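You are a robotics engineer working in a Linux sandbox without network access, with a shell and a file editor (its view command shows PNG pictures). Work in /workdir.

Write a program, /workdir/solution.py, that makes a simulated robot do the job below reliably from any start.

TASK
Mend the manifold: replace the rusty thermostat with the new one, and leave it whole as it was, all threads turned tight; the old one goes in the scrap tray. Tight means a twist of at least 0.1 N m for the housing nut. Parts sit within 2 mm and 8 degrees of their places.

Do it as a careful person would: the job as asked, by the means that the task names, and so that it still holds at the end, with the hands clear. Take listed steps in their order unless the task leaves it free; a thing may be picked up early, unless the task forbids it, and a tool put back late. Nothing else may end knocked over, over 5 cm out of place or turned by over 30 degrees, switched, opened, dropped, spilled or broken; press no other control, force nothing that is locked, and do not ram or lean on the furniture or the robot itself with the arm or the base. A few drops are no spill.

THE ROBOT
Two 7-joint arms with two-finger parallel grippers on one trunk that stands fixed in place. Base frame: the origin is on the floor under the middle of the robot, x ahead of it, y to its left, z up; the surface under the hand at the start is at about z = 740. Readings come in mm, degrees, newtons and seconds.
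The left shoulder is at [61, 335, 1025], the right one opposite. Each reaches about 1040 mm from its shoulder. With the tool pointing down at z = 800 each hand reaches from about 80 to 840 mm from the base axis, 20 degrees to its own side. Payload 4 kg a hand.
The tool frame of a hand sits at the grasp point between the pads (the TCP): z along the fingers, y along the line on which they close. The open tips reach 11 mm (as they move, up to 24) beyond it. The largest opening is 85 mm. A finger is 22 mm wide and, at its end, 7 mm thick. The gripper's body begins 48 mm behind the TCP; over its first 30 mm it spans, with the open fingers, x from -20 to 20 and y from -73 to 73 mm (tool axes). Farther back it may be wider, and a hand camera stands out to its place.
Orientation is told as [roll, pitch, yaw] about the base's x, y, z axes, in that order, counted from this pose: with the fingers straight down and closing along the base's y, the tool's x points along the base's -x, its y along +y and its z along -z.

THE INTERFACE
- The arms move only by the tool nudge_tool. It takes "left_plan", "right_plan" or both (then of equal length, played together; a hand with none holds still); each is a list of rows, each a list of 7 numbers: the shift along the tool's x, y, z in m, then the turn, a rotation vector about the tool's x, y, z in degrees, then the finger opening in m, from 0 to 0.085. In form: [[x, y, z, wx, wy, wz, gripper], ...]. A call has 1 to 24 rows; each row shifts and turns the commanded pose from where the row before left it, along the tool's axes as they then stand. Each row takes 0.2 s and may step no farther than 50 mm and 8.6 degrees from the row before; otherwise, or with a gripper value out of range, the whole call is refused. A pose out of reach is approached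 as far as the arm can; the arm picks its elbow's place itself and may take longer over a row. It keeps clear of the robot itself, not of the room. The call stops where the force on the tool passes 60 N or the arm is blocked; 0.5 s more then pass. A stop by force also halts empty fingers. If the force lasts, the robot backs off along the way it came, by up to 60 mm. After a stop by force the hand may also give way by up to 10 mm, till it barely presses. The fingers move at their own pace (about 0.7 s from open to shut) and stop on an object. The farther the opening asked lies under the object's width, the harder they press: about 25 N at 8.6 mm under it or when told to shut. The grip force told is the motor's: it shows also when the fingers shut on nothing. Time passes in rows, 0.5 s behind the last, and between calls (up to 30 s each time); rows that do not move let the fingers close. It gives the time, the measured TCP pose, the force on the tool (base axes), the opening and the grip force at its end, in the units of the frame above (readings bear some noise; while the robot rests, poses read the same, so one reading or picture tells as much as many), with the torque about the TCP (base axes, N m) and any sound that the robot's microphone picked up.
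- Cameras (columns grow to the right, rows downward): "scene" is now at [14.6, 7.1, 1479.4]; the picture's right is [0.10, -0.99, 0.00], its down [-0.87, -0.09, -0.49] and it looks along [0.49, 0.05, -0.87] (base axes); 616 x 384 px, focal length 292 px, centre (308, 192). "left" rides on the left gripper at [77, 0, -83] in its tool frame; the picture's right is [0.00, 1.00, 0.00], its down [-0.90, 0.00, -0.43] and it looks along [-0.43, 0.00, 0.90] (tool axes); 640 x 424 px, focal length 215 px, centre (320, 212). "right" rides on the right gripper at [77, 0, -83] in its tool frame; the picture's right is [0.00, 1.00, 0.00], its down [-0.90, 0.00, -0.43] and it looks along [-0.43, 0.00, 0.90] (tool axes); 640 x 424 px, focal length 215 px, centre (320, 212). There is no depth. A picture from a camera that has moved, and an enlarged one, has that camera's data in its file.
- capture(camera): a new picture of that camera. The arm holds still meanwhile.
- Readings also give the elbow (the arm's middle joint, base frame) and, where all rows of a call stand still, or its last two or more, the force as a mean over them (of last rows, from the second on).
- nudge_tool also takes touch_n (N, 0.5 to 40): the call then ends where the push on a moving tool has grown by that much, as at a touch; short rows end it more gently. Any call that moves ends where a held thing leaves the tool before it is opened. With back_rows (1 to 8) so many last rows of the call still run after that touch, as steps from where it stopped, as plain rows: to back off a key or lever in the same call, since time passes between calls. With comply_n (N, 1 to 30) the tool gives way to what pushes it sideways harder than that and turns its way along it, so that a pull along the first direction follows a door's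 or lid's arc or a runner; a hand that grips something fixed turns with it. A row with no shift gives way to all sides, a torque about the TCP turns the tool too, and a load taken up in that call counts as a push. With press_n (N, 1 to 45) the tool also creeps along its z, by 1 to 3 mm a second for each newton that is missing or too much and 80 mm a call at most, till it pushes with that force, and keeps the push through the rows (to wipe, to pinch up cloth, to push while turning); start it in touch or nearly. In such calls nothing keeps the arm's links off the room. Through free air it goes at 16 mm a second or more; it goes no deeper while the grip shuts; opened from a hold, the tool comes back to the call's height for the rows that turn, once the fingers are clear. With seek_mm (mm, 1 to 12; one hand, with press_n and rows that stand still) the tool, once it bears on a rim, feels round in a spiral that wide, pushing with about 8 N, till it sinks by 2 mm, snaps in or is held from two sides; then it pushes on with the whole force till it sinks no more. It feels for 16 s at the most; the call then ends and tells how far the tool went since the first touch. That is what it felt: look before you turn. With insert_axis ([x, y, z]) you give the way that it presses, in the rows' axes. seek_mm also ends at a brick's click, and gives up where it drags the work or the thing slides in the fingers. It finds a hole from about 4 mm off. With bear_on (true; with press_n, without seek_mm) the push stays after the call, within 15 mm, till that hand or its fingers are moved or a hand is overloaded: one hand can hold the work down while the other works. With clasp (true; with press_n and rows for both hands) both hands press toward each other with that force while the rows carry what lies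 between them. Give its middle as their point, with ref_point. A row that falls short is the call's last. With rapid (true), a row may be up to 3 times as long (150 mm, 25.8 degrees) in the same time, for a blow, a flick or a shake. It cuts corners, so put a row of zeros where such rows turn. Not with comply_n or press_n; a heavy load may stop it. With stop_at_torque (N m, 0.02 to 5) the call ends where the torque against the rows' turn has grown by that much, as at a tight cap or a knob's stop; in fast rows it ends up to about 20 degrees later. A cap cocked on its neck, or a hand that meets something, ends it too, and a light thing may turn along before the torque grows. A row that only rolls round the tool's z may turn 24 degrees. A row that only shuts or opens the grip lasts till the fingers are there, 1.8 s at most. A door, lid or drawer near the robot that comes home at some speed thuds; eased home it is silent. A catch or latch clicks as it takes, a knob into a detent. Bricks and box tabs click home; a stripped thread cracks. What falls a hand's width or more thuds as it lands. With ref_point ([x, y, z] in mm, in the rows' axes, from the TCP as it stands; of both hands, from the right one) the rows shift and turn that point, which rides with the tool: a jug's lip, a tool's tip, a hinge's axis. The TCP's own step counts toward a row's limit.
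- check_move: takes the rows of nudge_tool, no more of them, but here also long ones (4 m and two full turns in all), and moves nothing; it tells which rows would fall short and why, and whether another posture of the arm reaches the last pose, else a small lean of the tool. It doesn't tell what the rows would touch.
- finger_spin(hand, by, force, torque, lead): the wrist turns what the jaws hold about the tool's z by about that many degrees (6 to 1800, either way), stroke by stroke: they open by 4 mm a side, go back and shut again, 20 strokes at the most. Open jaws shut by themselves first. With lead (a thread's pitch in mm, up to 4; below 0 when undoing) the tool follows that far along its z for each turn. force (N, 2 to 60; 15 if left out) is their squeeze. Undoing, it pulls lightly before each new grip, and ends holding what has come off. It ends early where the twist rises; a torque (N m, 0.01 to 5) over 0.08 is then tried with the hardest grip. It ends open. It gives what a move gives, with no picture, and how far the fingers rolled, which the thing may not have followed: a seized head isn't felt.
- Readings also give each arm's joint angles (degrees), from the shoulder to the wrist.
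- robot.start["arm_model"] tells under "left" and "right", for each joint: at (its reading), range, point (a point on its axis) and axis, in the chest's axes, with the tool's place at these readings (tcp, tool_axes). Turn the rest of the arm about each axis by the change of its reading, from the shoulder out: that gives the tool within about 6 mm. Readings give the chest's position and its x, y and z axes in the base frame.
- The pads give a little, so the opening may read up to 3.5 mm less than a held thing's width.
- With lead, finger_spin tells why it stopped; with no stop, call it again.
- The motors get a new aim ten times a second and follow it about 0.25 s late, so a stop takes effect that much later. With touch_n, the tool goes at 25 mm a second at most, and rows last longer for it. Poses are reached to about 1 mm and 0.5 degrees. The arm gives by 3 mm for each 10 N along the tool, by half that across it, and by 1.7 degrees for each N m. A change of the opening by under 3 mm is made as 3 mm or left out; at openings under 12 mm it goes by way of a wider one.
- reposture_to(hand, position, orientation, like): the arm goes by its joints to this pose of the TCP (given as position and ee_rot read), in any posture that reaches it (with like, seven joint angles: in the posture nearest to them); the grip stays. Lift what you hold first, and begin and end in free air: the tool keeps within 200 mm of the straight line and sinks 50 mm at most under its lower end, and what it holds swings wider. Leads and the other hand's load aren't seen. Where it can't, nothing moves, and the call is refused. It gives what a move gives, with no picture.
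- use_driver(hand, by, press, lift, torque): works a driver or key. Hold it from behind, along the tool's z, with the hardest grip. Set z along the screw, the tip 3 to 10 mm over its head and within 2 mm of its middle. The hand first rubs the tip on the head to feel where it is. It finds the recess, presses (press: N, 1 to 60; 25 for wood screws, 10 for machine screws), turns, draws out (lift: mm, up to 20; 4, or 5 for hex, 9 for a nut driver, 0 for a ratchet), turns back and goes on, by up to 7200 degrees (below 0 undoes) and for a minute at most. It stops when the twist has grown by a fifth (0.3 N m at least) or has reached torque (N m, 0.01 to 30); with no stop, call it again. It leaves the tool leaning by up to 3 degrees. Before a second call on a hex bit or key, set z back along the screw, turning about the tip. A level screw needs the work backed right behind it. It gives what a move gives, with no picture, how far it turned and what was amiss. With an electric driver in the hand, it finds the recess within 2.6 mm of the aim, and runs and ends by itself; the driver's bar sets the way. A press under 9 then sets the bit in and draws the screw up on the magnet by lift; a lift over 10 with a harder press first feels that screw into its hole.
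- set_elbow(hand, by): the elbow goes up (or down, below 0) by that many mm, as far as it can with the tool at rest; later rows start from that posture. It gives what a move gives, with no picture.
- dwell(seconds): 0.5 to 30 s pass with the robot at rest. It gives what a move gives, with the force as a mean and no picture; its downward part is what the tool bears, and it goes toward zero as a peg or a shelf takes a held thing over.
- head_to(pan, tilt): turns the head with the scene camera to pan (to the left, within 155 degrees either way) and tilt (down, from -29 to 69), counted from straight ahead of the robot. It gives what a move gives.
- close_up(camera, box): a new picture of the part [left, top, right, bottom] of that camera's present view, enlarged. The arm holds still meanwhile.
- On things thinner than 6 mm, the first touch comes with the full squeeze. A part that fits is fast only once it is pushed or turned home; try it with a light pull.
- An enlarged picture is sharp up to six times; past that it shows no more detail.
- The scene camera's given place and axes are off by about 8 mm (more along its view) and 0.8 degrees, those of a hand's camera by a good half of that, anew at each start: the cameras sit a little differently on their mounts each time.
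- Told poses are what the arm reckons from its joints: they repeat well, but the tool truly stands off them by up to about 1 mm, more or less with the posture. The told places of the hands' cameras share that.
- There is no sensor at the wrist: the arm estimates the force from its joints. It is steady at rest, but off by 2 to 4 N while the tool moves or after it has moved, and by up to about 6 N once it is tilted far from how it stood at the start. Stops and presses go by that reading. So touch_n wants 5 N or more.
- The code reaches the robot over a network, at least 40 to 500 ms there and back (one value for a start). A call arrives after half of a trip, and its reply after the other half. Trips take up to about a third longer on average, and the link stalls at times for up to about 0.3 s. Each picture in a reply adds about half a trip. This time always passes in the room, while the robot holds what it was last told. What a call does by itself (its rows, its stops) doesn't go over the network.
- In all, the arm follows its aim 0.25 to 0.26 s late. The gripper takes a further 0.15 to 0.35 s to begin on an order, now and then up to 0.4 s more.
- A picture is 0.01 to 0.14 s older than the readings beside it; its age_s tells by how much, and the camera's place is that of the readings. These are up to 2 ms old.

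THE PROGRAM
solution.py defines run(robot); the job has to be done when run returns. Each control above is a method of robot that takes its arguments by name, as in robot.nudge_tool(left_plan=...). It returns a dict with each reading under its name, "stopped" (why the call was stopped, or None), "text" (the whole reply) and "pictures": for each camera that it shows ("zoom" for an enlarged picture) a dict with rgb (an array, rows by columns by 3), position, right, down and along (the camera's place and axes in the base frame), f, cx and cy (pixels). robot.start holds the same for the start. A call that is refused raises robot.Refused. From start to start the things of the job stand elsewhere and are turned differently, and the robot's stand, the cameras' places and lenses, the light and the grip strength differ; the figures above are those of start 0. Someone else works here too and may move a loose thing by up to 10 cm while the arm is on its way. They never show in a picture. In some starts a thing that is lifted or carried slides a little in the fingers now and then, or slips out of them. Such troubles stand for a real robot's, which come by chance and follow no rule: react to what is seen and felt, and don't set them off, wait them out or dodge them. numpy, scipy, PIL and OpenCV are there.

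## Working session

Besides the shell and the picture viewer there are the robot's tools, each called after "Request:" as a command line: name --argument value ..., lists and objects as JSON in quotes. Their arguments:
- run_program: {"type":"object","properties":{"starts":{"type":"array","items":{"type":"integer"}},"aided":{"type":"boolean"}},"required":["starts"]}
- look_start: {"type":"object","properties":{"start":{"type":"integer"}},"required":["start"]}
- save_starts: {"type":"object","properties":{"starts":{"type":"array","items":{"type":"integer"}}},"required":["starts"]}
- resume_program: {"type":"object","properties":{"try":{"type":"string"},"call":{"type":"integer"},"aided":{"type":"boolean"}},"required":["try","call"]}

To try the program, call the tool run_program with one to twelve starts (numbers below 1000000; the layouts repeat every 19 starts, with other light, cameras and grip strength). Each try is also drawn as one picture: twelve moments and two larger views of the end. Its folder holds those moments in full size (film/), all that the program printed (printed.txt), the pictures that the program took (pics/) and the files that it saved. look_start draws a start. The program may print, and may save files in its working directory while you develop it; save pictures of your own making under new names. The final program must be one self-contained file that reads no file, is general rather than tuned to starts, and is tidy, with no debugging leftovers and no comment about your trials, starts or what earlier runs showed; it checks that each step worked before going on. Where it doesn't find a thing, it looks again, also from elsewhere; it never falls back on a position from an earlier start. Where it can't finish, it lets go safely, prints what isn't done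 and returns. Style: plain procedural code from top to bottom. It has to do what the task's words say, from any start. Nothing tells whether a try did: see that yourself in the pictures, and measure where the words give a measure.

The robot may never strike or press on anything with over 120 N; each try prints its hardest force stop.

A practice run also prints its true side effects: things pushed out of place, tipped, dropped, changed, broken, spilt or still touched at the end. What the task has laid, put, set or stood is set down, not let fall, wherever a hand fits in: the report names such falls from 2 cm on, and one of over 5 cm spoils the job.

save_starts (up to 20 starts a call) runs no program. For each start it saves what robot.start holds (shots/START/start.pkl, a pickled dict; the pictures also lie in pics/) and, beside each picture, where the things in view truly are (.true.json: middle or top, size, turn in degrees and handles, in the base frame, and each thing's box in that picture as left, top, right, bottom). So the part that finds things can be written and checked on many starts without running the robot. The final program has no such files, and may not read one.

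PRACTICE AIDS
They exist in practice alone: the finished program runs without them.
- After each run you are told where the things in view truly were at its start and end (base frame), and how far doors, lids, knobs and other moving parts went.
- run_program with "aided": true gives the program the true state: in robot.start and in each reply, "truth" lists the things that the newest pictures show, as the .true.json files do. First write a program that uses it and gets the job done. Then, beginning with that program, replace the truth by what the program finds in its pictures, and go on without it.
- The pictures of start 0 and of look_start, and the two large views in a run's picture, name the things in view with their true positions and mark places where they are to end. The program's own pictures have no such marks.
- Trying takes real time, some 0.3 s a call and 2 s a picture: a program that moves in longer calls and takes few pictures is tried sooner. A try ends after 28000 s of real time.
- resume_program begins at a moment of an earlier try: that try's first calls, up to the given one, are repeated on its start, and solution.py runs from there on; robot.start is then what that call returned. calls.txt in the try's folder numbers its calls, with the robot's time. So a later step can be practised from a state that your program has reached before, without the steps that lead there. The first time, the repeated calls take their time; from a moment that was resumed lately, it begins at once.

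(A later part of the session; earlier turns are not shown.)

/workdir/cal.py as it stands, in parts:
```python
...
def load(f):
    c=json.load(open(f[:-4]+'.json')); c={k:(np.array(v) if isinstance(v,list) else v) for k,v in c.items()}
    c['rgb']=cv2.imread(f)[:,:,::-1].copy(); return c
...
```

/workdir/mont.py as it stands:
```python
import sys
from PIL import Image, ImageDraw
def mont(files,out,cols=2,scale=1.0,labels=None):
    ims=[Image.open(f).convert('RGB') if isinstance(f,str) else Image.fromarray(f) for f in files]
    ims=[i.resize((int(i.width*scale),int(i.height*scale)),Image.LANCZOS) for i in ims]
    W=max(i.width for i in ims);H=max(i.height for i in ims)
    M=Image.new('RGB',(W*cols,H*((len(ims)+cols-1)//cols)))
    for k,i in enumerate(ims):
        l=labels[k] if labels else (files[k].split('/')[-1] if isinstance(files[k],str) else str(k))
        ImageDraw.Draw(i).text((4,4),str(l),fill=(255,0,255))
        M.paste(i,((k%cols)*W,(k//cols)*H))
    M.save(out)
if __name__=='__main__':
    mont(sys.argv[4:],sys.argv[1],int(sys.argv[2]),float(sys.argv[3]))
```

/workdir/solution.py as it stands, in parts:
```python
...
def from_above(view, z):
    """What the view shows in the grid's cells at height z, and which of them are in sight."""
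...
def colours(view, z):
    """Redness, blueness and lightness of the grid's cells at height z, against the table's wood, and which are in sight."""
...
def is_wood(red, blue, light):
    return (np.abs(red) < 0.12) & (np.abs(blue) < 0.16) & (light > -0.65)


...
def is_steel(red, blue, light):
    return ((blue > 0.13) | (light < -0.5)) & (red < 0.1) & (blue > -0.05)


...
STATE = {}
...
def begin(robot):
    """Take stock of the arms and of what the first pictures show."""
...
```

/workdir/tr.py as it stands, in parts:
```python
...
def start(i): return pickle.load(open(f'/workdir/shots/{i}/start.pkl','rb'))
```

Request:
run_program --starts '[69,1144,1138,1096,1045,1148,1130,1017,1060,1079,1117,1003]' --aided true

```text
start 69: the program ran to its end; ended at 1202 s after 651 calls; force stops 0; side effects: none; picture: runs/040_start69/film.png
truly, at the start (base frame, mm): water manifold middle [411.0, -57.0, 785.0], turned -51.0 degrees; thermostat middle [399.0, 322.0, 774.0], turned 13.0 degrees; thermostat housing middle [417.0, -52.0, 845.0], turned -51.0 degrees; housing nut middle [387.0, -16.0, 827.0], turned -51.0 degrees; housing nut middle [447.0, -89.0, 827.0], turned -51.0 degrees; rusty thermostat middle [417.0, -52.0, 805.0], turned -51.0 degrees; scrap tray top [402.0, -302.0, 744.0], turned -108.0 degrees; scrap tray middle [402.0, -302.0, 754.0], turned -108.0 degrees; thermostat leaflet middle [650.0, -37.0, 873.0], turned -93.0 degrees; spare part board middle [394.0, 280.0, 760.0], turned -115.0 degrees
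truly, at the end (base frame, mm): water manifold middle [411.0, -57.0, 785.0], turned -51.0 degrees; thermostat housing middle [417.0, -52.0, 845.0], turned -51.0 degrees; housing nut middle [387.0, -16.0, 827.0], turned -8.0 degrees; housing nut middle [447.0, -88.0, 827.0], turned 52.0 degrees; rusty thermostat middle [404.0, -302.0, 768.0], turned -81.0 degrees; scrap tray top [402.0, -302.0, 744.0], turned -108.0 degrees; scrap tray middle [402.0, -302.0, 754.0], turned -108.0 degrees; spare part board middle [394.0, 280.0, 760.0], turned -115.0 degrees; red plug middle [437.0, 617.0, 748.0], turned 0.0 degrees; red plug middle [507.0, 622.0, 748.0], turned 0.0 degrees; orange t-shirt middle [388.0, -670.0, 751.0], its own corners (two of the hem, then the upper outer ends) [[546.0, -624.0, 748.0], [546.0, -716.0, 750.0], [443.0, -770.0, 750.0], [443.0, -569.0, 750.0]], the middle of its top edge [571.0, -669.0, 742.0], 29% lying open; red plug middle [472.0, 652.0, 748.0], turned 0.0 degrees; red plug middle [542.0, 657.0, 748.0], turned 0.0 degrees; black plug middle [577.0, 667.0, 748.0], turned 0.0 degrees
Done: the new thermostat is in, both nuts are tight and the rusty one is in the scrap tray.

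start 1144: the program ran to its end; ended at 1306 s after 656 calls; force stops 0; side effects: none; picture: runs/040_start1144/film.png
truly, at the start (base frame, mm): water manifold middle [456.0, 61.0, 785.0], turned -51.0 degrees; thermostat middle [503.0, 351.0, 773.0], turned -14.0 degrees; thermostat housing middle [462.0, 66.0, 845.0], turned -51.0 degrees; housing nut middle [433.0, 102.0, 827.0], turned -51.0 degrees; housing nut middle [492.0, 29.0, 827.0], turned -51.0 degrees; scrap tray top [436.0, -299.0, 744.0], turned -82.0 degrees; scrap tray middle [436.0, -299.0, 754.0], turned -82.0 degrees; thermostat leaflet middle [705.0, 1.0, 873.0], turned -97.0 degrees; spare part board middle [480.0, 286.0, 760.0], turned -65.0 degrees
truly, at the end (base frame, mm): water manifold middle [456.0, 61.0, 785.0], turned -51.0 degrees; thermostat housing middle [463.0, 65.0, 845.0], turned -51.0 degrees; housing nut middle [433.0, 102.0, 827.0], turned -8.0 degrees; housing nut middle [492.0, 29.0, 827.0], turned -11.0 degrees; rusty thermostat middle [436.0, -302.0, 768.0], turned -82.0 degrees; scrap tray top [436.0, -299.0, 744.0], turned -82.0 degrees; scrap tray middle [436.0, -299.0, 754.0], turned -82.0 degrees; red plug middle [487.0, 567.0, 748.0], turned 0.0 degrees; spare part board middle [480.0, 286.0, 760.0], turned -65.0 degrees; red plug middle [522.0, 602.0, 748.0], turned 0.0 degrees; red plug middle [557.0, 572.0, 748.0], turned 0.0 degrees; red plug middle [592.0, 607.0, 748.0], turned 0.0 degrees; orange t-shirt middle [438.0, -720.0, 751.0], its own corners (two of the hem, then the upper outer ends) [[595.0, -674.0, 748.0], [595.0, -766.0, 750.0], [493.0, -820.0, 750.0], [493.0, -619.0, 750.0]], the middle of its top edge [621.0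, -720.0, 742.0], 29% lying open; black plug middle [627.0, 617.0, 748.0], turned 0.0 degrees
Done: the new thermostat is in, both nuts are tight and the rusty one is in the scrap tray.

start 1138: the program ran to its end; ended at 1212 s after 652 calls; force stops 0; side effects: none; picture: runs/040_start1138/film.png
truly, at the start (base frame, mm): water manifold middle [355.0, 19.0, 785.0], turned -15.0 degrees; thermostat middle [415.0, 221.0, 774.0], turned -48.0 degrees; thermostat housing middle [357.0, 26.0, 845.0], turned -15.0 degrees; housing nut middle [311.0, 39.0, 827.0], turned -15.0 degrees; housing nut middle [402.0, 14.0, 827.0], turned -15.0 degrees; rusty thermostat middle [357.0, 26.0, 805.0], turned -15.0 degrees; scrap tray top [428.0, -329.0, 744.0], turned -63.0 degrees; scrap tray middle [428.0, -329.0, 754.0], turned -63.0 degrees; thermostat leaflet middle [655.0, 6.0, 873.0], turned -85.0 degrees; spare part board middle [439.0, 254.0, 760.0], turned -86.0 degrees
truly, at the end (base frame, mm): water manifold middle [354.0, 19.0, 785.0], turned -16.0 degrees; thermostat middle [356.0, 26.0, 805.0], turned -16.0 degrees; thermostat housing middle [356.0, 26.0, 845.0], turned -16.0 degrees; housing nut middle [311.0, 39.0, 827.0], turned 19.0 degrees; housing nut middle [402.0, 14.0, 827.0], turned 75.0 degrees; rusty thermostat middle [428.0, -330.0, 768.0], turned -75.0 degrees; scrap tray top [428.0, -329.0, 744.0], turned -63.0 degrees; scrap tray middle [428.0, -329.0, 754.0], turned -63.0 degrees; red plug middle [437.0, 567.0, 748.0], turned 0.0 degrees; red plug middle [507.0, 572.0, 748.0], turned 0.0 degrees; red plug middle [472.0, 602.0, 748.0], turned 0.0 degrees; spare part board middle [439.0, 254.0, 760.0],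 turned -86.0 degrees; red plug middle [542.0, 607.0, 748.0], turned 0.0 degrees; black plug middle [577.0, 617.0, 748.0], turned 0.0 degrees; orange t-shirt middle [388.0, -720.0, 751.0], its own corners (two of the hem, then the upper outer ends) [[545.0, -674.0, 748.0], [545.0, -766.0, 750.0], [443.0, -820.0, 750.0], [443.0, -619.0, 750.0]], the middle of its top edge [571.0, -720.0, 742.0], 29% lying open
Done: the new thermostat is in, both nuts are tight and the rusty one is in the scrap tray.

start 1096: the program ran to its end; ended at 1345 s after 698 calls; force stops 0; side effects: none; picture: runs/040_start1096/film.png
truly, at the start (base frame, mm): water manifold middle [424.0, -47.0, 785.0], turned -105.0 degrees; thermostat middle [394.0, 280.0, 773.0], turned -82.0 degrees; thermostat housing middle [431.0, -49.0, 845.0], turned -105.0 degrees; housing nut middle [443.0, -4.0, 827.0], turned -105.0 degrees; housing nut middle [419.0, -94.0, 827.0], turned -105.0 degrees; scrap tray top [423.0, -257.0, 744.0], turned -91.0 degrees; scrap tray middle [423.0, -257.0, 754.0], turned -91.0 degrees; spare part board middle [379.0, 330.0, 760.0], turned -95.0 degrees; thermostat leaflet middle [657.0, -14.0, 873.0], turned -83.0 degrees
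truly, at the end (base frame, mm): water manifold middle [424.0, -47.0, 785.0], turned -105.0 degrees; thermostat middle [431.0, -49.0, 805.0], turned 74.0 degrees; thermostat housing middle [431.0, -48.0, 845.0], turned -105.0 degrees; housing nut middle [444.0, -4.0, 827.0], turned -124.0 degrees; housing nut middle [419.0, -94.0, 827.0], turned -125.0 degrees; rusty thermostat middle [424.0, -257.0, 768.0], turned -105.0 degrees; scrap tray top [423.0, -257.0, 744.0], turned -91.0 degrees; spare part board middle [379.0, 330.0, 760.0], turned -95.0 degrees; red plug middle [437.0, 617.0, 748.0], turned 0.0 degrees; scrap tray middle [423.0, -257.0, 754.0], turned -91.0 degrees; red plug middle [507.0, 622.0, 748.0], turned 0.0 degrees; orange t-shirt middle [388.0, -670.0, 751.0], its own corners (two of the hem, then the upper outer ends) [[546.0, -624.0, 748.0], [546.0, -716.0, 750.0], [443.0, -770.0, 750.0], [443.0, -569.0, 750.0]], the middle of its top edge [571.0, -669.0, 742.0], 29% lying open; red plug middle [472.0, 652.0, 748.0], turned 0.0 degrees; red plug middle [542.0, 657.0, 748.0], turned 0.0 degrees; black plug middle [577.0, 667.0, 748.0], turned 0.0 degrees
Done: the new thermostat is in, both nuts are tight and the rusty one is in the scrap tray.

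start 1045: the program ran to its end; ended at 1464 s after 801 calls; force stops 0; side effects: none; picture: runs/040_start1045/film.png
truly, at the start (base frame, mm): water manifold middle [436.0, -94.0, 785.0], turned -57.0 degrees; thermostat middle [384.0, 294.0, 762.0], turned -149.0 degrees; thermostat housing middle [442.0, -90.0, 845.0], turned -57.0 degrees; housing nut middle [416.0, -51.0, 827.0], turned -57.0 degrees; housing nut middle [468.0, -129.0, 827.0], turned -57.0 degrees; scrap tray top [460.0, -308.0, 744.0], turned -92.0 degrees; scrap tray middle [460.0, -308.0, 754.0], turned -92.0 degrees; spare part board middle [462.0, 241.0, 760.0], turned -56.0 degrees; thermostat leaflet middle [699.0, -4.0, 873.0], turned -80.0 degrees
truly, at the end (base frame, mm): water manifold middle [436.0, -94.0, 785.0], turned -57.0 degrees; thermostat middle [442.0, -90.0, 805.0], turned -57.0 degrees; thermostat housing middle [442.0, -89.0, 845.0], turned -57.0 degrees; housing nut middle [416.0, -51.0, 827.0], turned -82.0 degrees; housing nut middle [468.0, -129.0, 827.0], turned -23.0 degrees; rusty thermostat middle [460.0, -307.0, 768.0], turned -56.0 degrees; scrap tray top [460.0, -308.0, 744.0], turned -92.0 degrees; scrap tray middle [460.0, -308.0, 754.0], turned -92.0 degrees; red plug middle [487.0, 567.0, 748.0], turned 0.0 degrees; spare part board middle [462.0, 241.0, 760.0], turned -56.0 degrees; red plug middle [522.0, 602.0, 748.0], turned 0.0 degrees; red plug middle [557.0, 572.0, 748.0], turned 0.0 degrees; red plug middle [592.0, 607.0, 748.0], turned 0.0 degrees; orange t-shirt middle [438.0, -720.0, 751.0], its own corners (two of the hem, then the upper outer ends) [[595.0, -674.0, 748.0], [595.0, -766.0, 750.0], [493.0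, -820.0, 750.0], [493.0, -619.0, 750.0]], the middle of its top edge [621.0, -720.0, 742.0], 29% lying open; black plug middle [627.0, 617.0, 748.0], turned 0.0 degrees
Done: the new thermostat is in, both nuts are tight and the rusty one is in the scrap tray.

start 1148: the program ran to its end; ended at 1653 s after 742 calls; force stops 0; side effects: none; picture: runs/040_start1148/film.png
truly, at the start (base frame, mm): water manifold middle [311.0, 106.0, 785.0], turned -83.0 degrees; thermostat middle [480.0, 344.0, 763.0], turned -164.0 degrees; thermostat housing middle [318.0, 107.0, 845.0], turned -83.0 degrees; housing nut middle [312.0, 153.0, 827.0], turned -83.0 degrees; housing nut middle [324.0, 60.0, 827.0], turned -83.0 degrees; rusty thermostat middle [318.0, 107.0, 805.0], turned -83.0 degrees; scrap tray top [382.0, -242.0, 744.0], turned -86.0 degrees; thermostat leaflet middle [623.0, 85.0, 873.0], turned -81.0 degrees; scrap tray middle [382.0, -242.0, 754.0], turned -86.0 degrees; spare part board middle [394.0, 358.0, 760.0], turned -93.0 degrees
truly, at the end (base frame, mm): water manifold middle [310.0, 106.0, 785.0], turned -83.0 degrees; thermostat housing middle [317.0, 106.0, 845.0], turned -83.0 degrees; housing nut middle [312.0, 153.0, 827.0], turned -106.0 degrees; housing nut middle [324.0, 60.0, 827.0], turned -108.0 degrees; rusty thermostat middle [383.0, -242.0, 768.0], turned -83.0 degrees; scrap tray top [382.0, -242.0, 744.0], turned -86.0 degrees; spare part board middle [394.0, 358.0, 760.0], turned -93.0 degrees; orange t-shirt middle [388.0, -620.0, 751.0], its own corners (two of the hem, then the upper outer ends) [[545.0, -574.0, 748.0], [545.0, -666.0, 750.0], [443.0, -720.0, 750.0], [443.0, -519.0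, 750.0]], the middle of its top edge [571.0, -620.0, 742.0], 29% lying open; scrap tray middle [382.0, -242.0, 754.0], turned -86.0 degrees; red plug middle [437.0, 667.0, 748.0], turned 0.0 degrees; red plug middle [507.0, 672.0, 748.0], turned 0.0 degrees; red plug middle [472.0, 702.0, 748.0], turned 0.0 degrees
Trouble: the second nut slipped out of the fingers
Done: the new thermostat is in, both nuts are tight and the rusty one is in the scrap tray.

start 1130: the program ran to its end; ended at 1614 s after 697 calls; force stops 0; side effects: none; picture: runs/040_start1130/film.png
truly, at the start (base frame, mm): water manifold middle [474.0, 12.0, 785.0], turned -86.0 degrees; thermostat middle [491.0, 391.0, 765.0], turned -28.0 degrees; thermostat housing middle [482.0, 13.0, 845.0], turned -86.0 degrees; housing nut middle [479.0, 59.0, 827.0], turned -86.0 degrees; housing nut middle [484.0, -34.0, 827.0], turned -86.0 degrees; scrap tray top [487.0, -195.0, 744.0], turned -76.0 degrees; scrap tray middle [487.0, -195.0, 754.0], turned -76.0 degrees; spare part board middle [467.0, 330.0, 760.0], turned -125.0 degrees
truly, at the end (base frame, mm): water manifold middle [474.0, 12.0, 785.0], turned -86.0 degrees; thermostat housing middle [481.0, 13.0, 845.0], turned -86.0 degrees; housing nut middle [479.0, 60.0, 827.0], turned -111.0 degrees; housing nut middle [485.0, -34.0, 827.0], turned -114.0 degrees; rusty thermostat middle [489.0, -195.0, 768.0], turned -86.0 degrees; scrap tray top [487.0, -195.0, 744.0], turned -76.0 degrees; spare part board middle [467.0, 330.0, 760.0], turned -125.0 degrees; orange t-shirt middle [438.0, -620.0, 751.0], its own corners (two of the hem, then the upper outer ends) [[596.0, -574.0, 748.0], [596.0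, -666.0, 750.0], [493.0, -720.0, 750.0], [493.0, -519.0, 750.0]], the middle of its top edge [621.0, -619.0, 742.0], 29% lying open; red plug middle [487.0, 667.0, 748.0], turned 0.0 degrees; scrap tray middle [487.0, -195.0, 754.0], turned -76.0 degrees; red plug middle [557.0, 672.0, 748.0], turned 0.0 degrees; red plug middle [522.0, 702.0, 748.0], turned 0.0 degrees
Done: the new thermostat is in, both nuts are tight and the rusty one is in the scrap tray.

start 1017: the program ran to its end; ended at 1257 s after 651 calls; force stops 0; side effects: none; picture: runs/040_start1017/film.png
truly, at the start (base frame, mm): water manifold middle [443.0, -26.0, 785.0], turned -27.0 degrees; thermostat middle [408.0, 225.0, 773.0], turned 36.0 degrees; thermostat housing middle [447.0, -19.0, 845.0], turned -27.0 degrees; housing nut middle [405.0, 2.0, 827.0], turned -27.0 degrees; housing nut middle [489.0, -40.0, 827.0], turned -27.0 degrees; scrap tray top [423.0, -366.0, 744.0], turned -75.0 degrees; thermostat leaflet middle [708.0, -118.0, 873.0], turned -80.0 degrees; scrap tray middle [423.0, -366.0, 754.0], turned -75.0 degrees; spare part board middle [457.0, 239.0, 760.0], turned -110.0 degrees
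truly, at the end (base frame, mm): water manifold middle [443.0, -26.0, 785.0], turned -27.0 degrees; thermostat middle [446.0, -19.0, 805.0], turned -26.0 degrees; thermostat housing middle [447.0, -20.0, 845.0], turned -27.0 degrees; housing nut middle [405.0, 2.0, 827.0], turned 18.0 degrees; housing nut middle [489.0, -40.0, 827.0], turned 77.0 degrees; rusty thermostat middle [423.0, -366.0, 768.0], turned -88.0 degrees; scrap tray top [423.0, -366.0, 744.0], turned -75.0 degrees; scrap tray middle [423.0, -366.0, 754.0], turned -75.0 degrees; red plug middle [487.0, 517.0, 748.0], turned 0.0 degrees; red plug middle [522.0, 552.0, 748.0], turned 0.0 degrees; red plug middle [557.0, 522.0, 748.0], turned 0.0 degrees; spare part board middle [457.0, 239.0, 760.0], turned -110.0 degrees; red plug middle [592.0, 557.0, 748.0], turned 0.0 degrees; black plug middle [627.0, 567.0, 748.0], turned 0.0 degrees
Done: the new thermostat is in, both nuts are tight and the rusty one is in the scrap tray.

start 1060: the program ran to its end; ended at 1740 s after 852 calls; force stops 0; side effects: none; picture: runs/040_start1060/film.png
truly, at the start (base frame, mm): water manifold middle [462.0, -41.0, 785.0], turned -141.0 degrees; thermostat middle [482.0, 327.0, 765.0], turned -104.0 degrees; thermostat housing middle [467.0, -47.0, 845.0], turned -141.0 degrees; housing nut middle [504.0, -18.0, 827.0], turned -141.0 degrees; housing nut middle [430.0, -77.0, 827.0], turned -141.0 degrees; scrap tray top [509.0, -277.0, 744.0], turned -85.0 degrees; scrap tray middle [509.0, -277.0, 754.0], turned -85.0 degrees; thermostat leaflet middle [741.0, -8.0, 873.0], turned -91.0 degrees
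truly, at the end (base frame, mm): water manifold middle [462.0, -41.0, 785.0], turned -141.0 degrees; thermostat middle [467.0, -48.0, 805.0], turned -142.0 degrees; thermostat housing middle [466.0, -47.0, 845.0], turned -142.0 degrees; housing nut middle [504.0, -18.0, 827.0], turned 137.0 degrees; housing nut middle [430.0, -77.0, 827.0], turned -164.0 degrees; rusty thermostat middle [510.0, -276.0, 768.0], turned -141.0 degrees; scrap tray top [509.0, -277.0, 744.0], turned -85.0 degrees; spare part board middle [545.0, 341.0, 760.0], turned -84.0 degrees; scrap tray middle [509.0, -277.0, 754.0], turned -85.0 degrees; red plug middle [537.0, 617.0, 748.0], turned 0.0 degrees; orange t-shirt middle [488.0, -670.0, 751.0], its own corners (two of the hem, then the upper outer ends) [[645.0, -624.0, 748.0], [645.0, -716.0, 750.0], [543.0, -770.0, 750.0], [543.0, -569.0, 750.0]], the middle of its top edge [671.0, -670.0, 742.0], 29% lying open; red plug middle [572.0, 652.0, 748.0], turned 0.0 degrees; red plug middle [607.0, 622.0, 748.0], turned 0.0 degrees
Done: the new thermostat is in, both nuts are tight and the rusty one is in the scrap tray.

start 1079: the program ran to its end; ended at 1402 s after 721 calls; force stops 0; side effects: none; picture: runs/040_start1079/film.png
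truly, at the start (base frame, mm): water manifold middle [462.0, -41.0, 785.0], turned -141.0 degrees; thermostat middle [482.0, 327.0, 765.0], turned -104.0 degrees; thermostat housing middle [467.0, -47.0, 845.0], turned -141.0 degrees; housing nut middle [504.0, -18.0, 827.0], turned -141.0 degrees; housing nut middle [430.0, -76.0, 827.0], turned -141.0 degrees; scrap tray top [509.0, -277.0, 744.0], turned -85.0 degrees; scrap tray middle [509.0, -277.0, 754.0], turned -85.0 degrees; spare part board middle [545.0, 341.0, 760.0], turned -84.0 degrees; thermostat leaflet middle [741.0, -8.0, 873.0], turned -91.0 degrees
truly, at the end (base frame, mm): water manifold middle [462.0, -41.0, 785.0], turned -141.0 degrees; thermostat middle [467.0, -47.0, 805.0], turned -141.0 degrees; thermostat housing middle [467.0, -47.0, 845.0], turned -141.0 degrees; housing nut middle [504.0, -18.0, 827.0], turned 132.0 degrees; housing nut middle [430.0, -76.0, 827.0], turned -108.0 degrees; rusty thermostat middle [509.0, -278.0, 768.0], turned -142.0 degrees; scrap tray top [509.0, -277.0, 744.0], turned -85.0 degrees; spare part board middle [545.0, 341.0, 760.0], turned -84.0 degrees; scrap tray middle [509.0, -277.0, 754.0], turned -85.0 degrees; red plug middle [537.0, 617.0, 748.0], turned 0.0 degrees; orange t-shirt middle [488.0, -670.0, 751.0], its own corners (two of the hem, then the upper outer ends) [[646.0, -624.0, 748.0], [646.0, -716.0, 750.0], [543.0, -770.0, 750.0], [543.0, -569.0, 750.0]], the middle of its top edge [671.0, -669.0, 742.0], 29% lying open; red plug middle [572.0, 652.0, 748.0], turned 0.0 degrees; red plug middle [607.0, 622.0, 748.0], turned 0.0 degrees
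Done: the new thermostat is in, both nuts are tight and the rusty one is in the scrap tray.

start 1117: the program ran to its end; ended at 1473 s after 793 calls; force stops 0; side effects: none; picture: runs/040_start1117/film.png
truly, at the start (base frame, mm): water manifold middle [462.0, -41.0, 785.0], turned -141.0 degrees; thermostat middle [482.0, 327.0, 765.0], turned -104.0 degrees; thermostat housing middle [467.0, -47.0, 845.0], turned -141.0 degrees; housing nut middle [504.0, -18.0, 827.0], turned -141.0 degrees; housing nut middle [430.0, -76.0, 827.0], turned -141.0 degrees; scrap tray top [509.0, -277.0, 744.0], turned -85.0 degrees; scrap tray middle [509.0, -277.0, 754.0], turned -85.0 degrees; spare part board middle [545.0, 341.0, 760.0], turned -84.0 degrees; thermostat leaflet middle [741.0, -8.0, 873.0], turned -91.0 degrees
truly, at the end (base frame, mm): water manifold middle [462.0, -41.0, 785.0], turned -142.0 degrees; thermostat middle [468.0, -47.0, 805.0], turned 39.0 degrees; thermostat housing middle [467.0, -47.0, 845.0], turned -142.0 degrees; housing nut middle [504.0, -18.0, 827.0], turned 136.0 degrees; housing nut middle [430.0, -76.0, 827.0], turned -106.0 degrees; rusty thermostat middle [509.0, -277.0, 768.0], turned -141.0 degrees; scrap tray top [509.0, -277.0, 744.0], turned -85.0 degrees; spare part board middle [545.0, 341.0, 760.0], turned -84.0 degrees; scrap tray middle [509.0, -277.0, 754.0], turned -85.0 degrees; red plug middle [537.0, 617.0, 748.0], turned 0.0 degrees; orange t-shirt middle [488.0, -670.0, 751.0], its own corners (two of the hem, then the upper outer ends) [[646.0, -624.0, 748.0], [646.0, -716.0, 750.0], [543.0, -770.0, 750.0], [543.0, -569.0, 750.0]], the middle of its top edge [671.0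, -669.0, 742.0], 29% lying open; red plug middle [572.0, 652.0, 748.0], turned 0.0 degrees; red plug middle [607.0, 622.0, 748.0], turned 0.0 degrees
Trouble: the jaws missed the new thermostat
Done: the new thermostat is in, both nuts are tight and the rusty one is in the scrap tray.

start 1003: the program ran to its end; ended at 1399 s after 714 calls; force stops 0; side effects: none; picture: runs/040_start1003/film.png
truly, at the start (base frame, mm): water manifold middle [462.0, -41.0, 785.0], turned -141.0 degrees; thermostat middle [482.0, 327.0, 765.0], turned -104.0 degrees; thermostat housing middle [467.0, -47.0, 845.0], turned -141.0 degrees; housing nut middle [504.0, -18.0, 827.0], turned -141.0 degrees; housing nut middle [430.0, -76.0, 827.0], turned -141.0 degrees; scrap tray top [509.0, -277.0, 744.0], turned -85.0 degrees; scrap tray middle [509.0, -277.0, 754.0], turned -85.0 degrees; spare part board middle [545.0, 341.0, 760.0], turned -84.0 degrees; thermostat leaflet middle [741.0, -8.0, 873.0], turned -91.0 degrees
truly, at the end (base frame, mm): water manifold middle [462.0, -41.0, 785.0], turned -141.0 degrees; thermostat middle [467.0, -47.0, 805.0], turned -141.0 degrees; thermostat housing middle [467.0, -47.0, 845.0], turned -141.0 degrees; housing nut middle [504.0, -18.0, 827.0], turned 143.0 degrees; housing nut middle [430.0, -76.0, 827.0], turned -96.0 degrees; rusty thermostat middle [510.0, -277.0, 768.0], turned -142.0 degrees; scrap tray top [509.0, -277.0, 744.0], turned -85.0 degrees; spare part board middle [545.0, 341.0, 760.0], turned -84.0 degrees; scrap tray middle [509.0, -277.0, 754.0], turned -85.0 degrees; red plug middle [537.0, 617.0, 748.0], turned 0.0 degrees; orange t-shirt middle [488.0, -670.0, 751.0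], its own corners (two of the hem, then the upper outer ends) [[646.0, -624.0, 748.0], [646.0, -716.0, 750.0], [543.0, -770.0, 750.0], [543.0, -569.0, 750.0]], the middle of its top edge [671.0, -669.0, 742.0], 29% lying open; red plug middle [572.0, 652.0, 748.0], turned 0.0 degrees; red plug middle [607.0, 622.0, 748.0], turned 0.0 degrees
Done: the new thermostat is in, both nuts are tight and the rusty one is in the scrap tray.
```

```bash
cd /workdir && for d in runs/040_start*; do echo $d 'tug' $(grep " tug " $d/log.txt | awk '{print $4}' | tr '\n' ' ') '| tw' $(grep " twist " $d/log.txt | awk '{print $4}' | tr '\n' ' ') '| lookouts' $(grep -c lookout $d/log.txt) '| steps' $(grep STEP $d/log.txt | awk '{printf "%d ", $1-p; p=$1}') '| pull' $(grep " pull " $d/log.txt | awk '{printf "%.1f ", $4}'); done; for s in 1060 1117; do echo == $s; awk '/fit the new/{f=1} /put the housing back/{f=0} f' runs/040_start$s/log.txt | sed 's/| w.*//; s/array//g' | cut -c1-150 | grep -v "drift\|sunk" | awk '!/recognise 1/ || $9>0.5' | head -60; done
```

```text
runs/040_start1003 tug 0.0 0.1 | tw 0.17 0.17 | lookouts 2 | steps 0 33 28 197 196 43 62 184 58 256 247 36 29 | pull 0.2 0.2 0.3 0.2 0.2 0.2 3.9 0.4 0.1 0.3 0.3 0.3 0.2 0.3 3.9
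runs/040_start1017 tug 0.1 0.1 | tw 0.17 0.16 | lookouts 0 | steps 0 33 26 201 191 46 66 54 55 247 240 33 29 | pull 0.3 0.4 0.2 0.3 0.2 0.3 0.2 0.3 0.3 3.4 0.8 0.4 0.4 0.5 0.3 0.3 0.3 0.2 3.6
runs/040_start1045 tug 0.1 0.0 | tw 0.3 0.3 | lookouts 7 | steps 0 32 24 188 186 37 52 335 50 243 231 32 26 | pull 0.4 0.3 0.3 0.3 0.3 0.2 4.5 0.3 0.4 0.3 0.4 0.2 0.5 3.8
runs/040_start1060 tug 0.0 0.0 | tw 0.27 0.27 | lookouts 13 | steps 0 35 28 218 201 46 72 454 60 266 254 40 34 | pull 0.4 0.4 0.3 0.2 0.2 0.5 0.2 0.2 0.2 0.3 0.3 0.4 3.4 0.5 0.4 0.2 0.3 0.2 0.5 3.8
runs/040_start1079 tug 0.0 0.0 | tw 0.32 0.32 | lookouts 2 | steps 0 35 27 198 194 42 58 197 58 252 245 37 29 | pull 0.4 0.3 0.3 0.3 0.3 0.3 3.7 0.4 0.2 0.3 0.2 0.3 0.3 3.4
runs/040_start1096 tug 0.0 4.5 0.1 | tw 0.22 0.23 | lookouts 2 | steps 0 33 25 192 189 47 58 106 61 277 259 32 33 | pull 0.4 -0.1 0.3 0.4 0.1 0.1 4.1 0.4 0.3 0.1 0.2 0.2 0.2 4.4
runs/040_start1117 tug 0.0 0.0 | tw 0.26 0.26 | lookouts 2 | steps 0 31 26 191 187 44 58 313 56 242 233 36 29 | pull 0.3 0.3 0.3 0.4 0.3 0.3 4.3 0.4 0.3 0.2 0.2 0.4 0.2 3.4
runs/040_start1130 tug 0.0 0.0 | tw 0.32 0.32 | lookouts 0 | steps 0 40 34 226 220 52 76 169 72 304 296 47 36 | pull 0.4 0.3 0.2 0.3 0.2 0.2 0.2 0.4 4.4 0.8 0.3 0.4 0.7 0.5 0.3 3.0
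runs/040_start1138 tug 0.1 0.1 | tw 0.31 0.31 | lookouts 0 | steps 0 32 24 188 190 43 57 59 51 241 230 32 29 | pull 0.2 0.3 0.2 0.5 0.1 0.1 2.8 0.2 0.4 0.3 0.3 0.3 0.4 3.7
runs/040_start1144 tug 0.0 0.1 | tw 0.26 0.25 | lookouts 0 | steps 0 33 27 200 215 45 65 54 51 263 246 37 36 | pull 0.4 0.3 0.3 0.4 0.5 0.4 4.3 0.5 0.5 0.3 0.4 0.0 0.3 0.4 0.2 0.4 0.5 0.4 4.5
runs/040_start1148 tug 0.0 0.1 | tw 0.28 0.27 | lookouts 0 | steps 0 44 32 217 213 50 72 215 66 295 323 46 41 | pull 0.2 0.2 0.3 0.3 0.2 0.2 3.4 0.2 0.2 0.2 0.1 0.2 0.1 0.2 4.0
runs/040_start69 tug 0.1 0.1 | tw 0.21 0.21 | lookouts 0 | steps 0 32 25 191 184 41 56 53 52 242 238 30 27 | pull 0.7 0.6 0.2 0.4 0.5 0.3 0.2 0.2 0.1 4.1 0.4 0.5 0.4 0.3 0.2 0.4 3.2
== 1060
 603.0 l STEP fit the new thermostat  
 614.5 r repostured [ 380.3 -439.6 1069.9] None  
 620.4 l resync [7.5  2.29 0.4 ] [-0.31  0.41  0.9 ]  
 638.5 l changes [([185.2 , 599.33, 762.  ]), ([177.29, 554.27, 762.  ])]  
 641.5 l resync [1.7  0.47 1.2 ] [ 0.19 -0.07 -0.3 ]  
 671.2 l resync [1.85 0.2  0.8 ] [-0.07 -0.07 -0.02]  
 671.2 l lookout [ 747.28 -357.47  770.  ] 0 [([ 237., -372.,  762.]), ([ 280.34, -393.  ,  762.  ])]  
 682.3 l lookout [ 747.28 -357.47  770.  ] -75 [([ 276.97, -129.11,  762.  ]), ([415.92, -62.37, 762.  ]), ([ 234., -108.,  762.]), ([ 431.82, -111.34
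 701.6 l lookout [ 747.28 -357.47  770.  ] 75 [([408.02, -70.31, 762.  ]), ([506.32,   4.86, 762.  ]), ([446.16, -99.35, 762.  ]), ([456., -45., 762.]
 720.3 l lookout (360, 150) 0 [([277.31, 149.92, 762.  ]), ([278.84, 204.  , 762.  ]), ([400.12, -64.22, 762.  ]), ([366.38,  79.55, 762.  ])]  
 733.6 l recognise 1 new thermostat 0.38 score 0.54 at [367.55  81.5  783.15] tilt 178.0 yaw -24.5 | off [-114.58 -245.51   22.15] tilt 78 dyaw 79 
 752.4 l lookout (360, 150) -75 [([225., 120., 762.]), ([271.34, 177.  , 762.  ]), ([225., 174., 762.]), ([225., 234., 762.])]  
 771.9 l lookout (360, 150) 75 [([243., 351., 762.]), ([454.5 , -19.11, 762.  ]), ([506.64,  19.51, 762.  ]), ([234., 237., 762.])]  
 790.2 l resync [-1.5  1.5  0.1] [0.15 0.17 0.05]  
 790.2 l lookout (500, 150) 0 [([510.49,  18.27, 762.  ]), ([537.97, -17.4 , 762.  ]), ([501.35, -47.08, 762.  ]), ([287.03, 447.31, 762.  ])]  
 808.2 l lookout (500, 150) -75 [([280.22, -92.8 , 762.  ]), ([234., -96., 762.]), ([ 234., -150.,  762.]), ([ 279.76, -147.04,  762.  ])]  
 827.8 l lookout (500, 150) 75 [([225., 159., 762.]), ([225.,  54., 762.]), ([255.,  99., 762.]), ([267., 249., 762.])]  
 845.1 l lookout (360, 380) 0 [([264., 474., 762.]), ([264., 405., 762.]), ([277.34, 525.  , 762.  ]), ([228., 552., 762.])]  
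 861.0 l lookout (360, 380) -75 [([252., 333., 762.]), ([275.11, 380.87, 762.  ]), ([264., 273., 762.]), ([225., 234., 762.])]  
 879.3 l lookout (360, 380) 75 [([225., 381., 762.]), ([225., 435., 762.]), ([271.34, 441.  , 762.  ]), ([271.34, 336.  , 762.  ])]  
 904.1 l resync [ 1.51 -1.29 -0.9 ] [ 0.08 -0.12  0.22]  
 910.0 l lookout (500, 380) 0 [([283.34, 552.  , 762.  ]), ([486.93, 325.08, 762.  ]), ([283.77, 498.  , 762.  ])]  
 915.6 l recognise 1 new thermostat 0.22 score 0.72 at [478.99 326.08 765.54] tilt 77.8 yaw 76.3 | off [ 0.67  0.38 -0.3 ] tilt 78 dyaw 0 
 924.9 l recognise 1 new thermostat 0.26 score 0.72 at [479.04 326.03 766.77] tilt 77.4 yaw 74.9 | off [0.72 0.33 0.9 ] tilt 78 dyaw -1 
 930.7 l recognise 1 new thermostat 0.26 score 0.66 at [478.83 325.73 765.63] tilt 78.0 yaw 75.8 | off [ 0.53  0.02 -0.21] tilt 78 dyaw -0 
 930.7 l recognise 2 new thermostat 0.19 score 0.65 at [478.79 325.78 765.45] tilt 77.9 yaw 75.7 | off [ 0.48  0.08 -0.39] tilt 78 dyaw -0 
 930.7 l sits [ 12.83 374.09 -43.55] 37.09  
 930.7 l spot [420. 315.] 79.73 55 125.59  
 930.7 l grip 2 room 1.0 cost None slant 0.0 (50, 56) open 68  
 939.8 l last look score 0.83 at [478.76 325.91 766.12] tilt 77.8 yaw 76.5 | off [0.44 0.2  0.27] tilt 78 dyaw 1 
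 945.4 l grasp False [-0.45 -0.52  0.6 ]  
 952.7 l load [ 0.3   0.88 -0.45] -0.99 [-0.14 -0.08 -0.06] score 0.81 at [420.4  314.58 785.62] tilt 58.7 yaw 118.1 | off [ 0.59 -0.01 -0.46] tilt 59
 958.6 l lowered [-0.1  -0.38 -0.13]  
 964.5 l recognise 1 new thermostat 0.22 score 0.68 at [420.96 314.74 763.15] tilt 57.7 yaw 115.3 | off [1.08 0.12 0.01] tilt 58 dyaw 0 
 971.0 l recognise 1 new thermostat 0.25 score 0.72 at [421.29 314.63 761.58] tilt 58.0 yaw 115.5 | off [ 1.4   0.02 -1.54] tilt 58 dyaw 1 
 971.0 l recognise 2 new thermostat 0.21 score 0.66 at [421.02 314.82 762.88] tilt 57.9 yaw 115.5 | off [ 1.15  0.2  -0.25] tilt 58 dyaw 0 
 971.0 l spot [420. 315.] 79.73 55 125.59  
 971.0 l grip 1 room 1.0 cost None slant 20.25 (50, 56) open 68  
 986.1 l last look score 0.84 at [420.76 314.72 762.47] tilt 58.6 yaw 115.2 | off [ 0.86  0.14 -0.61] tilt 58 dyaw 0 
 991.8 l grasp False [-0.57 -0.14  0.13]  
 998.2 l load [-1.08  0.62 -1.14] 4.16 [-0.42 -0.19  0.11] score 0.85 at [419.25 316.1  789.77] tilt 0.0 yaw 101.8 | off [ 0.25  2.1  -0.23] tilt 1 dy
1003.9 l lowered [ 0.45  0.   -0.33]  
1013.8 l recognise 1 new thermostat 0.83 score 0.83 at [420.37 313.38 767.63] tilt 0.0 yaw 102.0 | off [ 0.37  0.38 -0.37] tilt 0 dyaw -0 
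1018.0 l recognise 1 new thermostat 0.83 score 0.82 at [420.51 313.59 767.81] tilt 0.0 yaw 102.2 | off [ 0.51  0.59 -0.19] tilt 0 dyaw 0 
1018.0 l recognise 2 new thermostat 0.81 score 0.80 at [420.41 313.65 768.15] tilt 0.0 yaw 101.9 | off [0.41 0.65 0.15] tilt 0 dyaw -0 
1018.0 l grip 2 room 1.0 cost None slant 0.0 (9, 14) open 28  
1023.8 l last look score 0.84 at [420.14 313.34 767.52] tilt 0.0 yaw 102.1 | off [ 0.14  0.34 -0.48] tilt 0 dyaw 0 
1028.8 l grasp False [-0.64 -0.44 -0.12]  
1035.1 l resync [-2.08 -0.26  0.4 ] [-0.11  0.09 -0.16]  
1036.3 l seat score 0.60 at [467.46 -47.08 812.  ] tilt 0.0 yaw 38.2 
1040.7 l load [ 0.12 -1.52 -0.61] -0.58 [ 0.3  -0.2   0.38] score 0.70 at [467.13 -46.07 835.23] tilt 0.0 yaw 37.7 | off [0.13 0.93 0.23] tilt 1 dyaw 
1047.1 l lowered [ 0.06 -0.08  0.13]  
1053.1 l recognise 1 new thermostat 0.78 score 0.78 at [467.69 -47.46 809.11] tilt 0.0 yaw 37.9 | off [0.69 0.54 0.11] tilt 0 dyaw -0 
1057.2 l recognise 1 new thermostat 0.79 score 0.78 at [467.48 -47.48 808.69] tilt 0.0 yaw 37.9 | off [ 0.48  0.52 -0.31] tilt 0 dyaw -0 
1057.2 l recognise 2 new thermostat 0.78 score 0.77 at [467.51 -47.46 808.69] tilt 0.0 yaw 37.9 | off [ 0.51  0.54 -0.31] tilt 0 dyaw -0 
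1057.2 l sits [ 0.04 -0.37 -0.31] 0.3  
== 1117
 539.1 l STEP fit the new thermostat  
 548.3 r repostured [ 379.6 -439.7 1070.5] None  
 567.9 l changes [([158.39, 599.66, 762.  ]), ([160.43, 510.02, 762.  ])]  
 570.5 l lookout [739.62 414.89 770.  ] 0 []  
 572.6 l lookout [739.62 414.89 770.  ] -75 [([393.14, 175.76, 762.  ]), ([483.52, 323.21, 762.  ]), ([286.76, 228.  , 762.  ]), ([207., 246., 762.])]
 578.0 l recognise 1 new thermostat 0.23 score 0.74 at [478.57 326.14 766.08] tilt 77.6 yaw 77.1 | off [0.25 0.44 0.22] tilt 78 dyaw 1 
 592.7 l recognise 1 new thermostat 0.3 score 0.70 at [478.86 325.78 766.8 ] tilt 77.8 yaw 75.9 | off [0.54 0.08 0.96] tilt 78 dyaw -0 
 598.5 l recognise 1 new thermostat 0.22 score 0.65 at [473.92 321.73 749.09] tilt 75.4 yaw 58.3 | off [ -4.41  -4.03 -16.92] tilt 78 dyaw -18 
 598.5 l recognise 2 new thermostat 0.23 score 0.61 at [478.42 325.84 766.24] tilt 77.8 yaw 75.9 | off [0.1  0.17 0.4 ] tilt 78 dyaw -0 
 598.5 l sits [ 12.32 372.04 -42.76] 37.12  
 598.5 l spot [414. 375.] 67.2 55 122.0  
 598.5 l grip 2 room 1.0 cost None slant 0.0 (50, 56) open 68  
 607.9 l last look score 0.83 at [478.47 325.58 766.31] tilt 77.6 yaw 76.2 | off [ 0.15 -0.11  0.46] tilt 78 dyaw 0 
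 612.8 l grasp False [0.74 0.82 0.31]  
 619.6 l load [-0.5   0.68 -0.38] 0.81 [0.14 0.16 0.18] score 0.80 at [415.54 375.95 785.76] tilt 59.4 yaw 127.8 | off [ 1.18  0.38 -0.27] tilt 59 dya
 624.4 l lowered [ 0.15  0.01 -0.16]  
 630.2 l recognise 1 new thermostat 0.24 score 0.65 at [414.29 374.81 762.32] tilt 58.1 yaw 124.9 | off [-0.14  0.18 -0.8 ] tilt 58 dyaw 1 
 635.5 l recognise 1 new thermostat 0.24 score 0.70 at [414.32 374.42 762.11] tilt 57.9 yaw 124.4 | off [-0.12 -0.22 -1.01] tilt 58 dyaw 0 
 635.5 l recognise 2 new thermostat 0.2 score 0.62 at [414.25 374.71 762.59] tilt 58.1 yaw 124.8 | off [-0.19  0.08 -0.53] tilt 58 dyaw 1 
 635.5 l spot [414. 375.] 67.2 55 122.0  
 635.5 l grip 1 room 1.0 cost None slant 20.33 (50, 56) open 68  
 648.9 l last look score 0.88 at [414.67 375.24 762.56] tilt 57.9 yaw 123.9 | off [ 0.24  0.6  -0.57] tilt 58 dyaw -0 
 653.4 l grasp False [1.08 1.11 0.35]  
 659.4 l load [-1.87 -1.56 -0.79] 8.44 [-3.55  0.76 -4.59] score 0.67 at [416.   377.39 789.65] tilt 5.4 yaw 113.2 | off [ 0.64  1.3  -0.34] tilt 7 dy
 664.3 l lowered [-0.14 -0.21 -0.38]  
 673.4 l recognise 1 new thermostat 0.83 score 0.82 at [412.6  373.52 767.64] tilt 0.0 yaw 106.6 | off [ 0.6  -0.48 -0.36] tilt 0 dyaw -0 
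 676.8 l recognise 1 new thermostat 0.82 score 0.79 at [412.93 373.17 767.33] tilt 0.0 yaw 106.9 | off [ 0.93 -0.83 -0.67] tilt 0 dyaw -0 
 676.8 l recognise 2 new thermostat 0.77 score 0.76 at [412.7  373.45 767.84] tilt 0.0 yaw 107.0 | off [ 0.7  -0.55 -0.16] tilt 0 dyaw -0 
 676.8 l grip 2 room 1.0 cost None slant 0.0 (9, 14) open 28  
 681.8 l last look score 0.79 at [413.34 373.28 767.45] tilt 0.0 yaw 106.5 | off [ 1.34 -0.72 -0.55] tilt 0 dyaw -0 
 685.9 l grasp False [ 0.66  0.22 -0.35]  
 688.2 l TROUBLE the jaws missed the new thermostat  
 706.3 l repostured [ 380.2  439.7 1069.7] None  
 708.2 l changes [([482.85, 331.49, 762.  ]), ([390.65, 432.08, 762.  ]), ([400.79, 455.89, 762.  ]), ([160.78, 524.81, 762.  ])]  
 723.0 l recognise 1 new thermostat 0.31 score 0.75 at [403.93 453.81 763.34] tilt 58.4 yaw 126.4 | off [0.63 0.41 0.25] tilt 59 dyaw -1 
 734.0 l recognise 1 new thermostat 0.25 score 0.75 at [403.56 453.36 762.86] tilt 58.5 yaw 126.9 | off [ 0.25 -0.04 -0.23] tilt 59 dyaw -0 
 739.2 l recognise 1 new thermostat 0.29 score 0.76 at [403.58 453.2  762.93] tilt 58.7 yaw 126.9 | off [ 0.26 -0.2  -0.15] tilt 59 dyaw -0 
 739.2 l recognise 2 new thermostat 0.19 score 0.74 at [403.62 453.36 763.17] tilt 58.6 yaw 127.0 | off [ 0.3  -0.04  0.08] tilt 59 dyaw 0 
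 739.2 l sits [-62.49 499.57 -45.83] 88.28  
 739.2 l spot [414. 375.] 67.2 55 122.0  
 739.2 l grip 2 room 1.0 cost None slant 0.0 (50, 56) open 68  
 746.6 l last look score 0.80 at [404.13 453.07 762.91] tilt 58.6 yaw 126.9 | off [ 0.8  -0.33 -0.17] tilt 59 dyaw -0 
 751.4 l grasp False [-1.52  0.71  0.14]  
 761.2 l load [-0.14 -2.02 -0.17] 0.17 [-0.36 -0.14 -0.1 ] score 0.83 at [414.61 375.84 785.  ] tilt 59.4 yaw -40.8 | off [ 0.21  0.26 -0.04] tilt 59 
 766.2 l lowered [ 0.57 -0.21 -0.45]  
 772.6 l recognise 1 new thermostat 0.23 score 0.67 at [410.73 373.83 762.83] tilt 59.0 yaw 146.5 | off [ 0.67  0.25 -0.23] tilt 59 dyaw 0 
 778.1 l recognise 1 new thermostat 0.21 score 0.68 at [410.9  373.63 763.02] tilt 58.9 yaw 146.1 | off [ 0.83  0.05 -0.04] tilt 59 dyaw 0 
 778.1 l recognise 2 new thermostat 0.19 score 0.66 at [410.95 373.76 763.44] tilt 58.7 yaw 146.3 | off [0.89 0.18 0.37] tilt 59 dyaw 0 
 778.1 l spot [414. 375.] 67.2 55 122.0  
 778.1 l grip 1 room 1.0 cost None slant 20.55 (50, 56) open 68  
 791.0 l last look score 0.88 at [411.12 374.09 762.66] tilt 58.2 yaw -35.0 | off [ 1.08  0.49 -0.45] tilt 59 dyaw -1 
 795.7 l grasp False [-1.78  0.61  0.29]  
 801.6 l load [-0.74  1.2  -0.85] 5.95 [ 0.26  0.04 -0.12] score 0.84 at [412.   376.38 790.88] tilt 0.0 yaw -46.5 | off [ 1.    1.38 -0.12] tilt 1 dy
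 806.6 l lowered [0.09 0.48 0.08]  
 815.7 l recognise 1 new thermostat 0.82 score 0.81 at [413.31 374.56 767.98] tilt 0.0 yaw 133.1 | off [ 0.31  0.56 -0.02] tilt 0 dyaw 0 
 819.0 l recognise 1 new thermostat 0.81 score 0.80 at [413.79 374.05 767.26] tilt 0.0 yaw 133.0 | off [ 0.79  0.05 -0.74] tilt 0 dyaw 0 
 819.0 l recognise 2 new thermostat 0.74 score 0.73 at [413.41 374.47 768.13] tilt 0.0 yaw 133.2 | off [0.41 0.47 0.13] tilt 0 dyaw 0 
 819.0 l grip 2 room 1.0 cost None slant 0.0 (9, 14) open 28  
 823.7 l last look score 0.78 at [414.12 374.07 767.45] tilt 0.0 yaw -47.4 | off [ 1.12  0.07 -0.55] tilt 0 dyaw -0 
 828.0 l grasp False [-1.52  0.93 -0.45]  
```

```bash
cd /workdir && cat > seemask.py <<'EOF'
import pickle,sys,cv2
import numpy as np
import solution as S
from mont import mont
S.log=lambda *a,**k:0
class Rb: pass
ims=[]
for s in sys.argv[1:]:
    r=Rb(); r.start=pickle.load(open(f'shots/{s}/start.pkl','rb')); S.STATE.clear(); S.begin(r)
    for v in S.STATE['table']:
        rgb,seen=S.from_above(v,770); t,_=S.colours(v,770)
        m=S.is_steel(*t)&seen; w=S.is_wood(*t)&seen
        o=np.zeros_like(rgb); o[w]=(120,90,40); o[m]=(255,255,255); o[~seen]=(0,0,90)
        ims.append(np.vstack([(rgb*seen[...,None])[::-1,::-1],o[::-1,::-1]]))
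mont(ims,'mask.png',3,1.15,[f'{s} {c}' for s in sys.argv[1:] for c in 'slr'])
EOF
python3 seemask.py 1060 1045 1096
```

```text
(no output)
```

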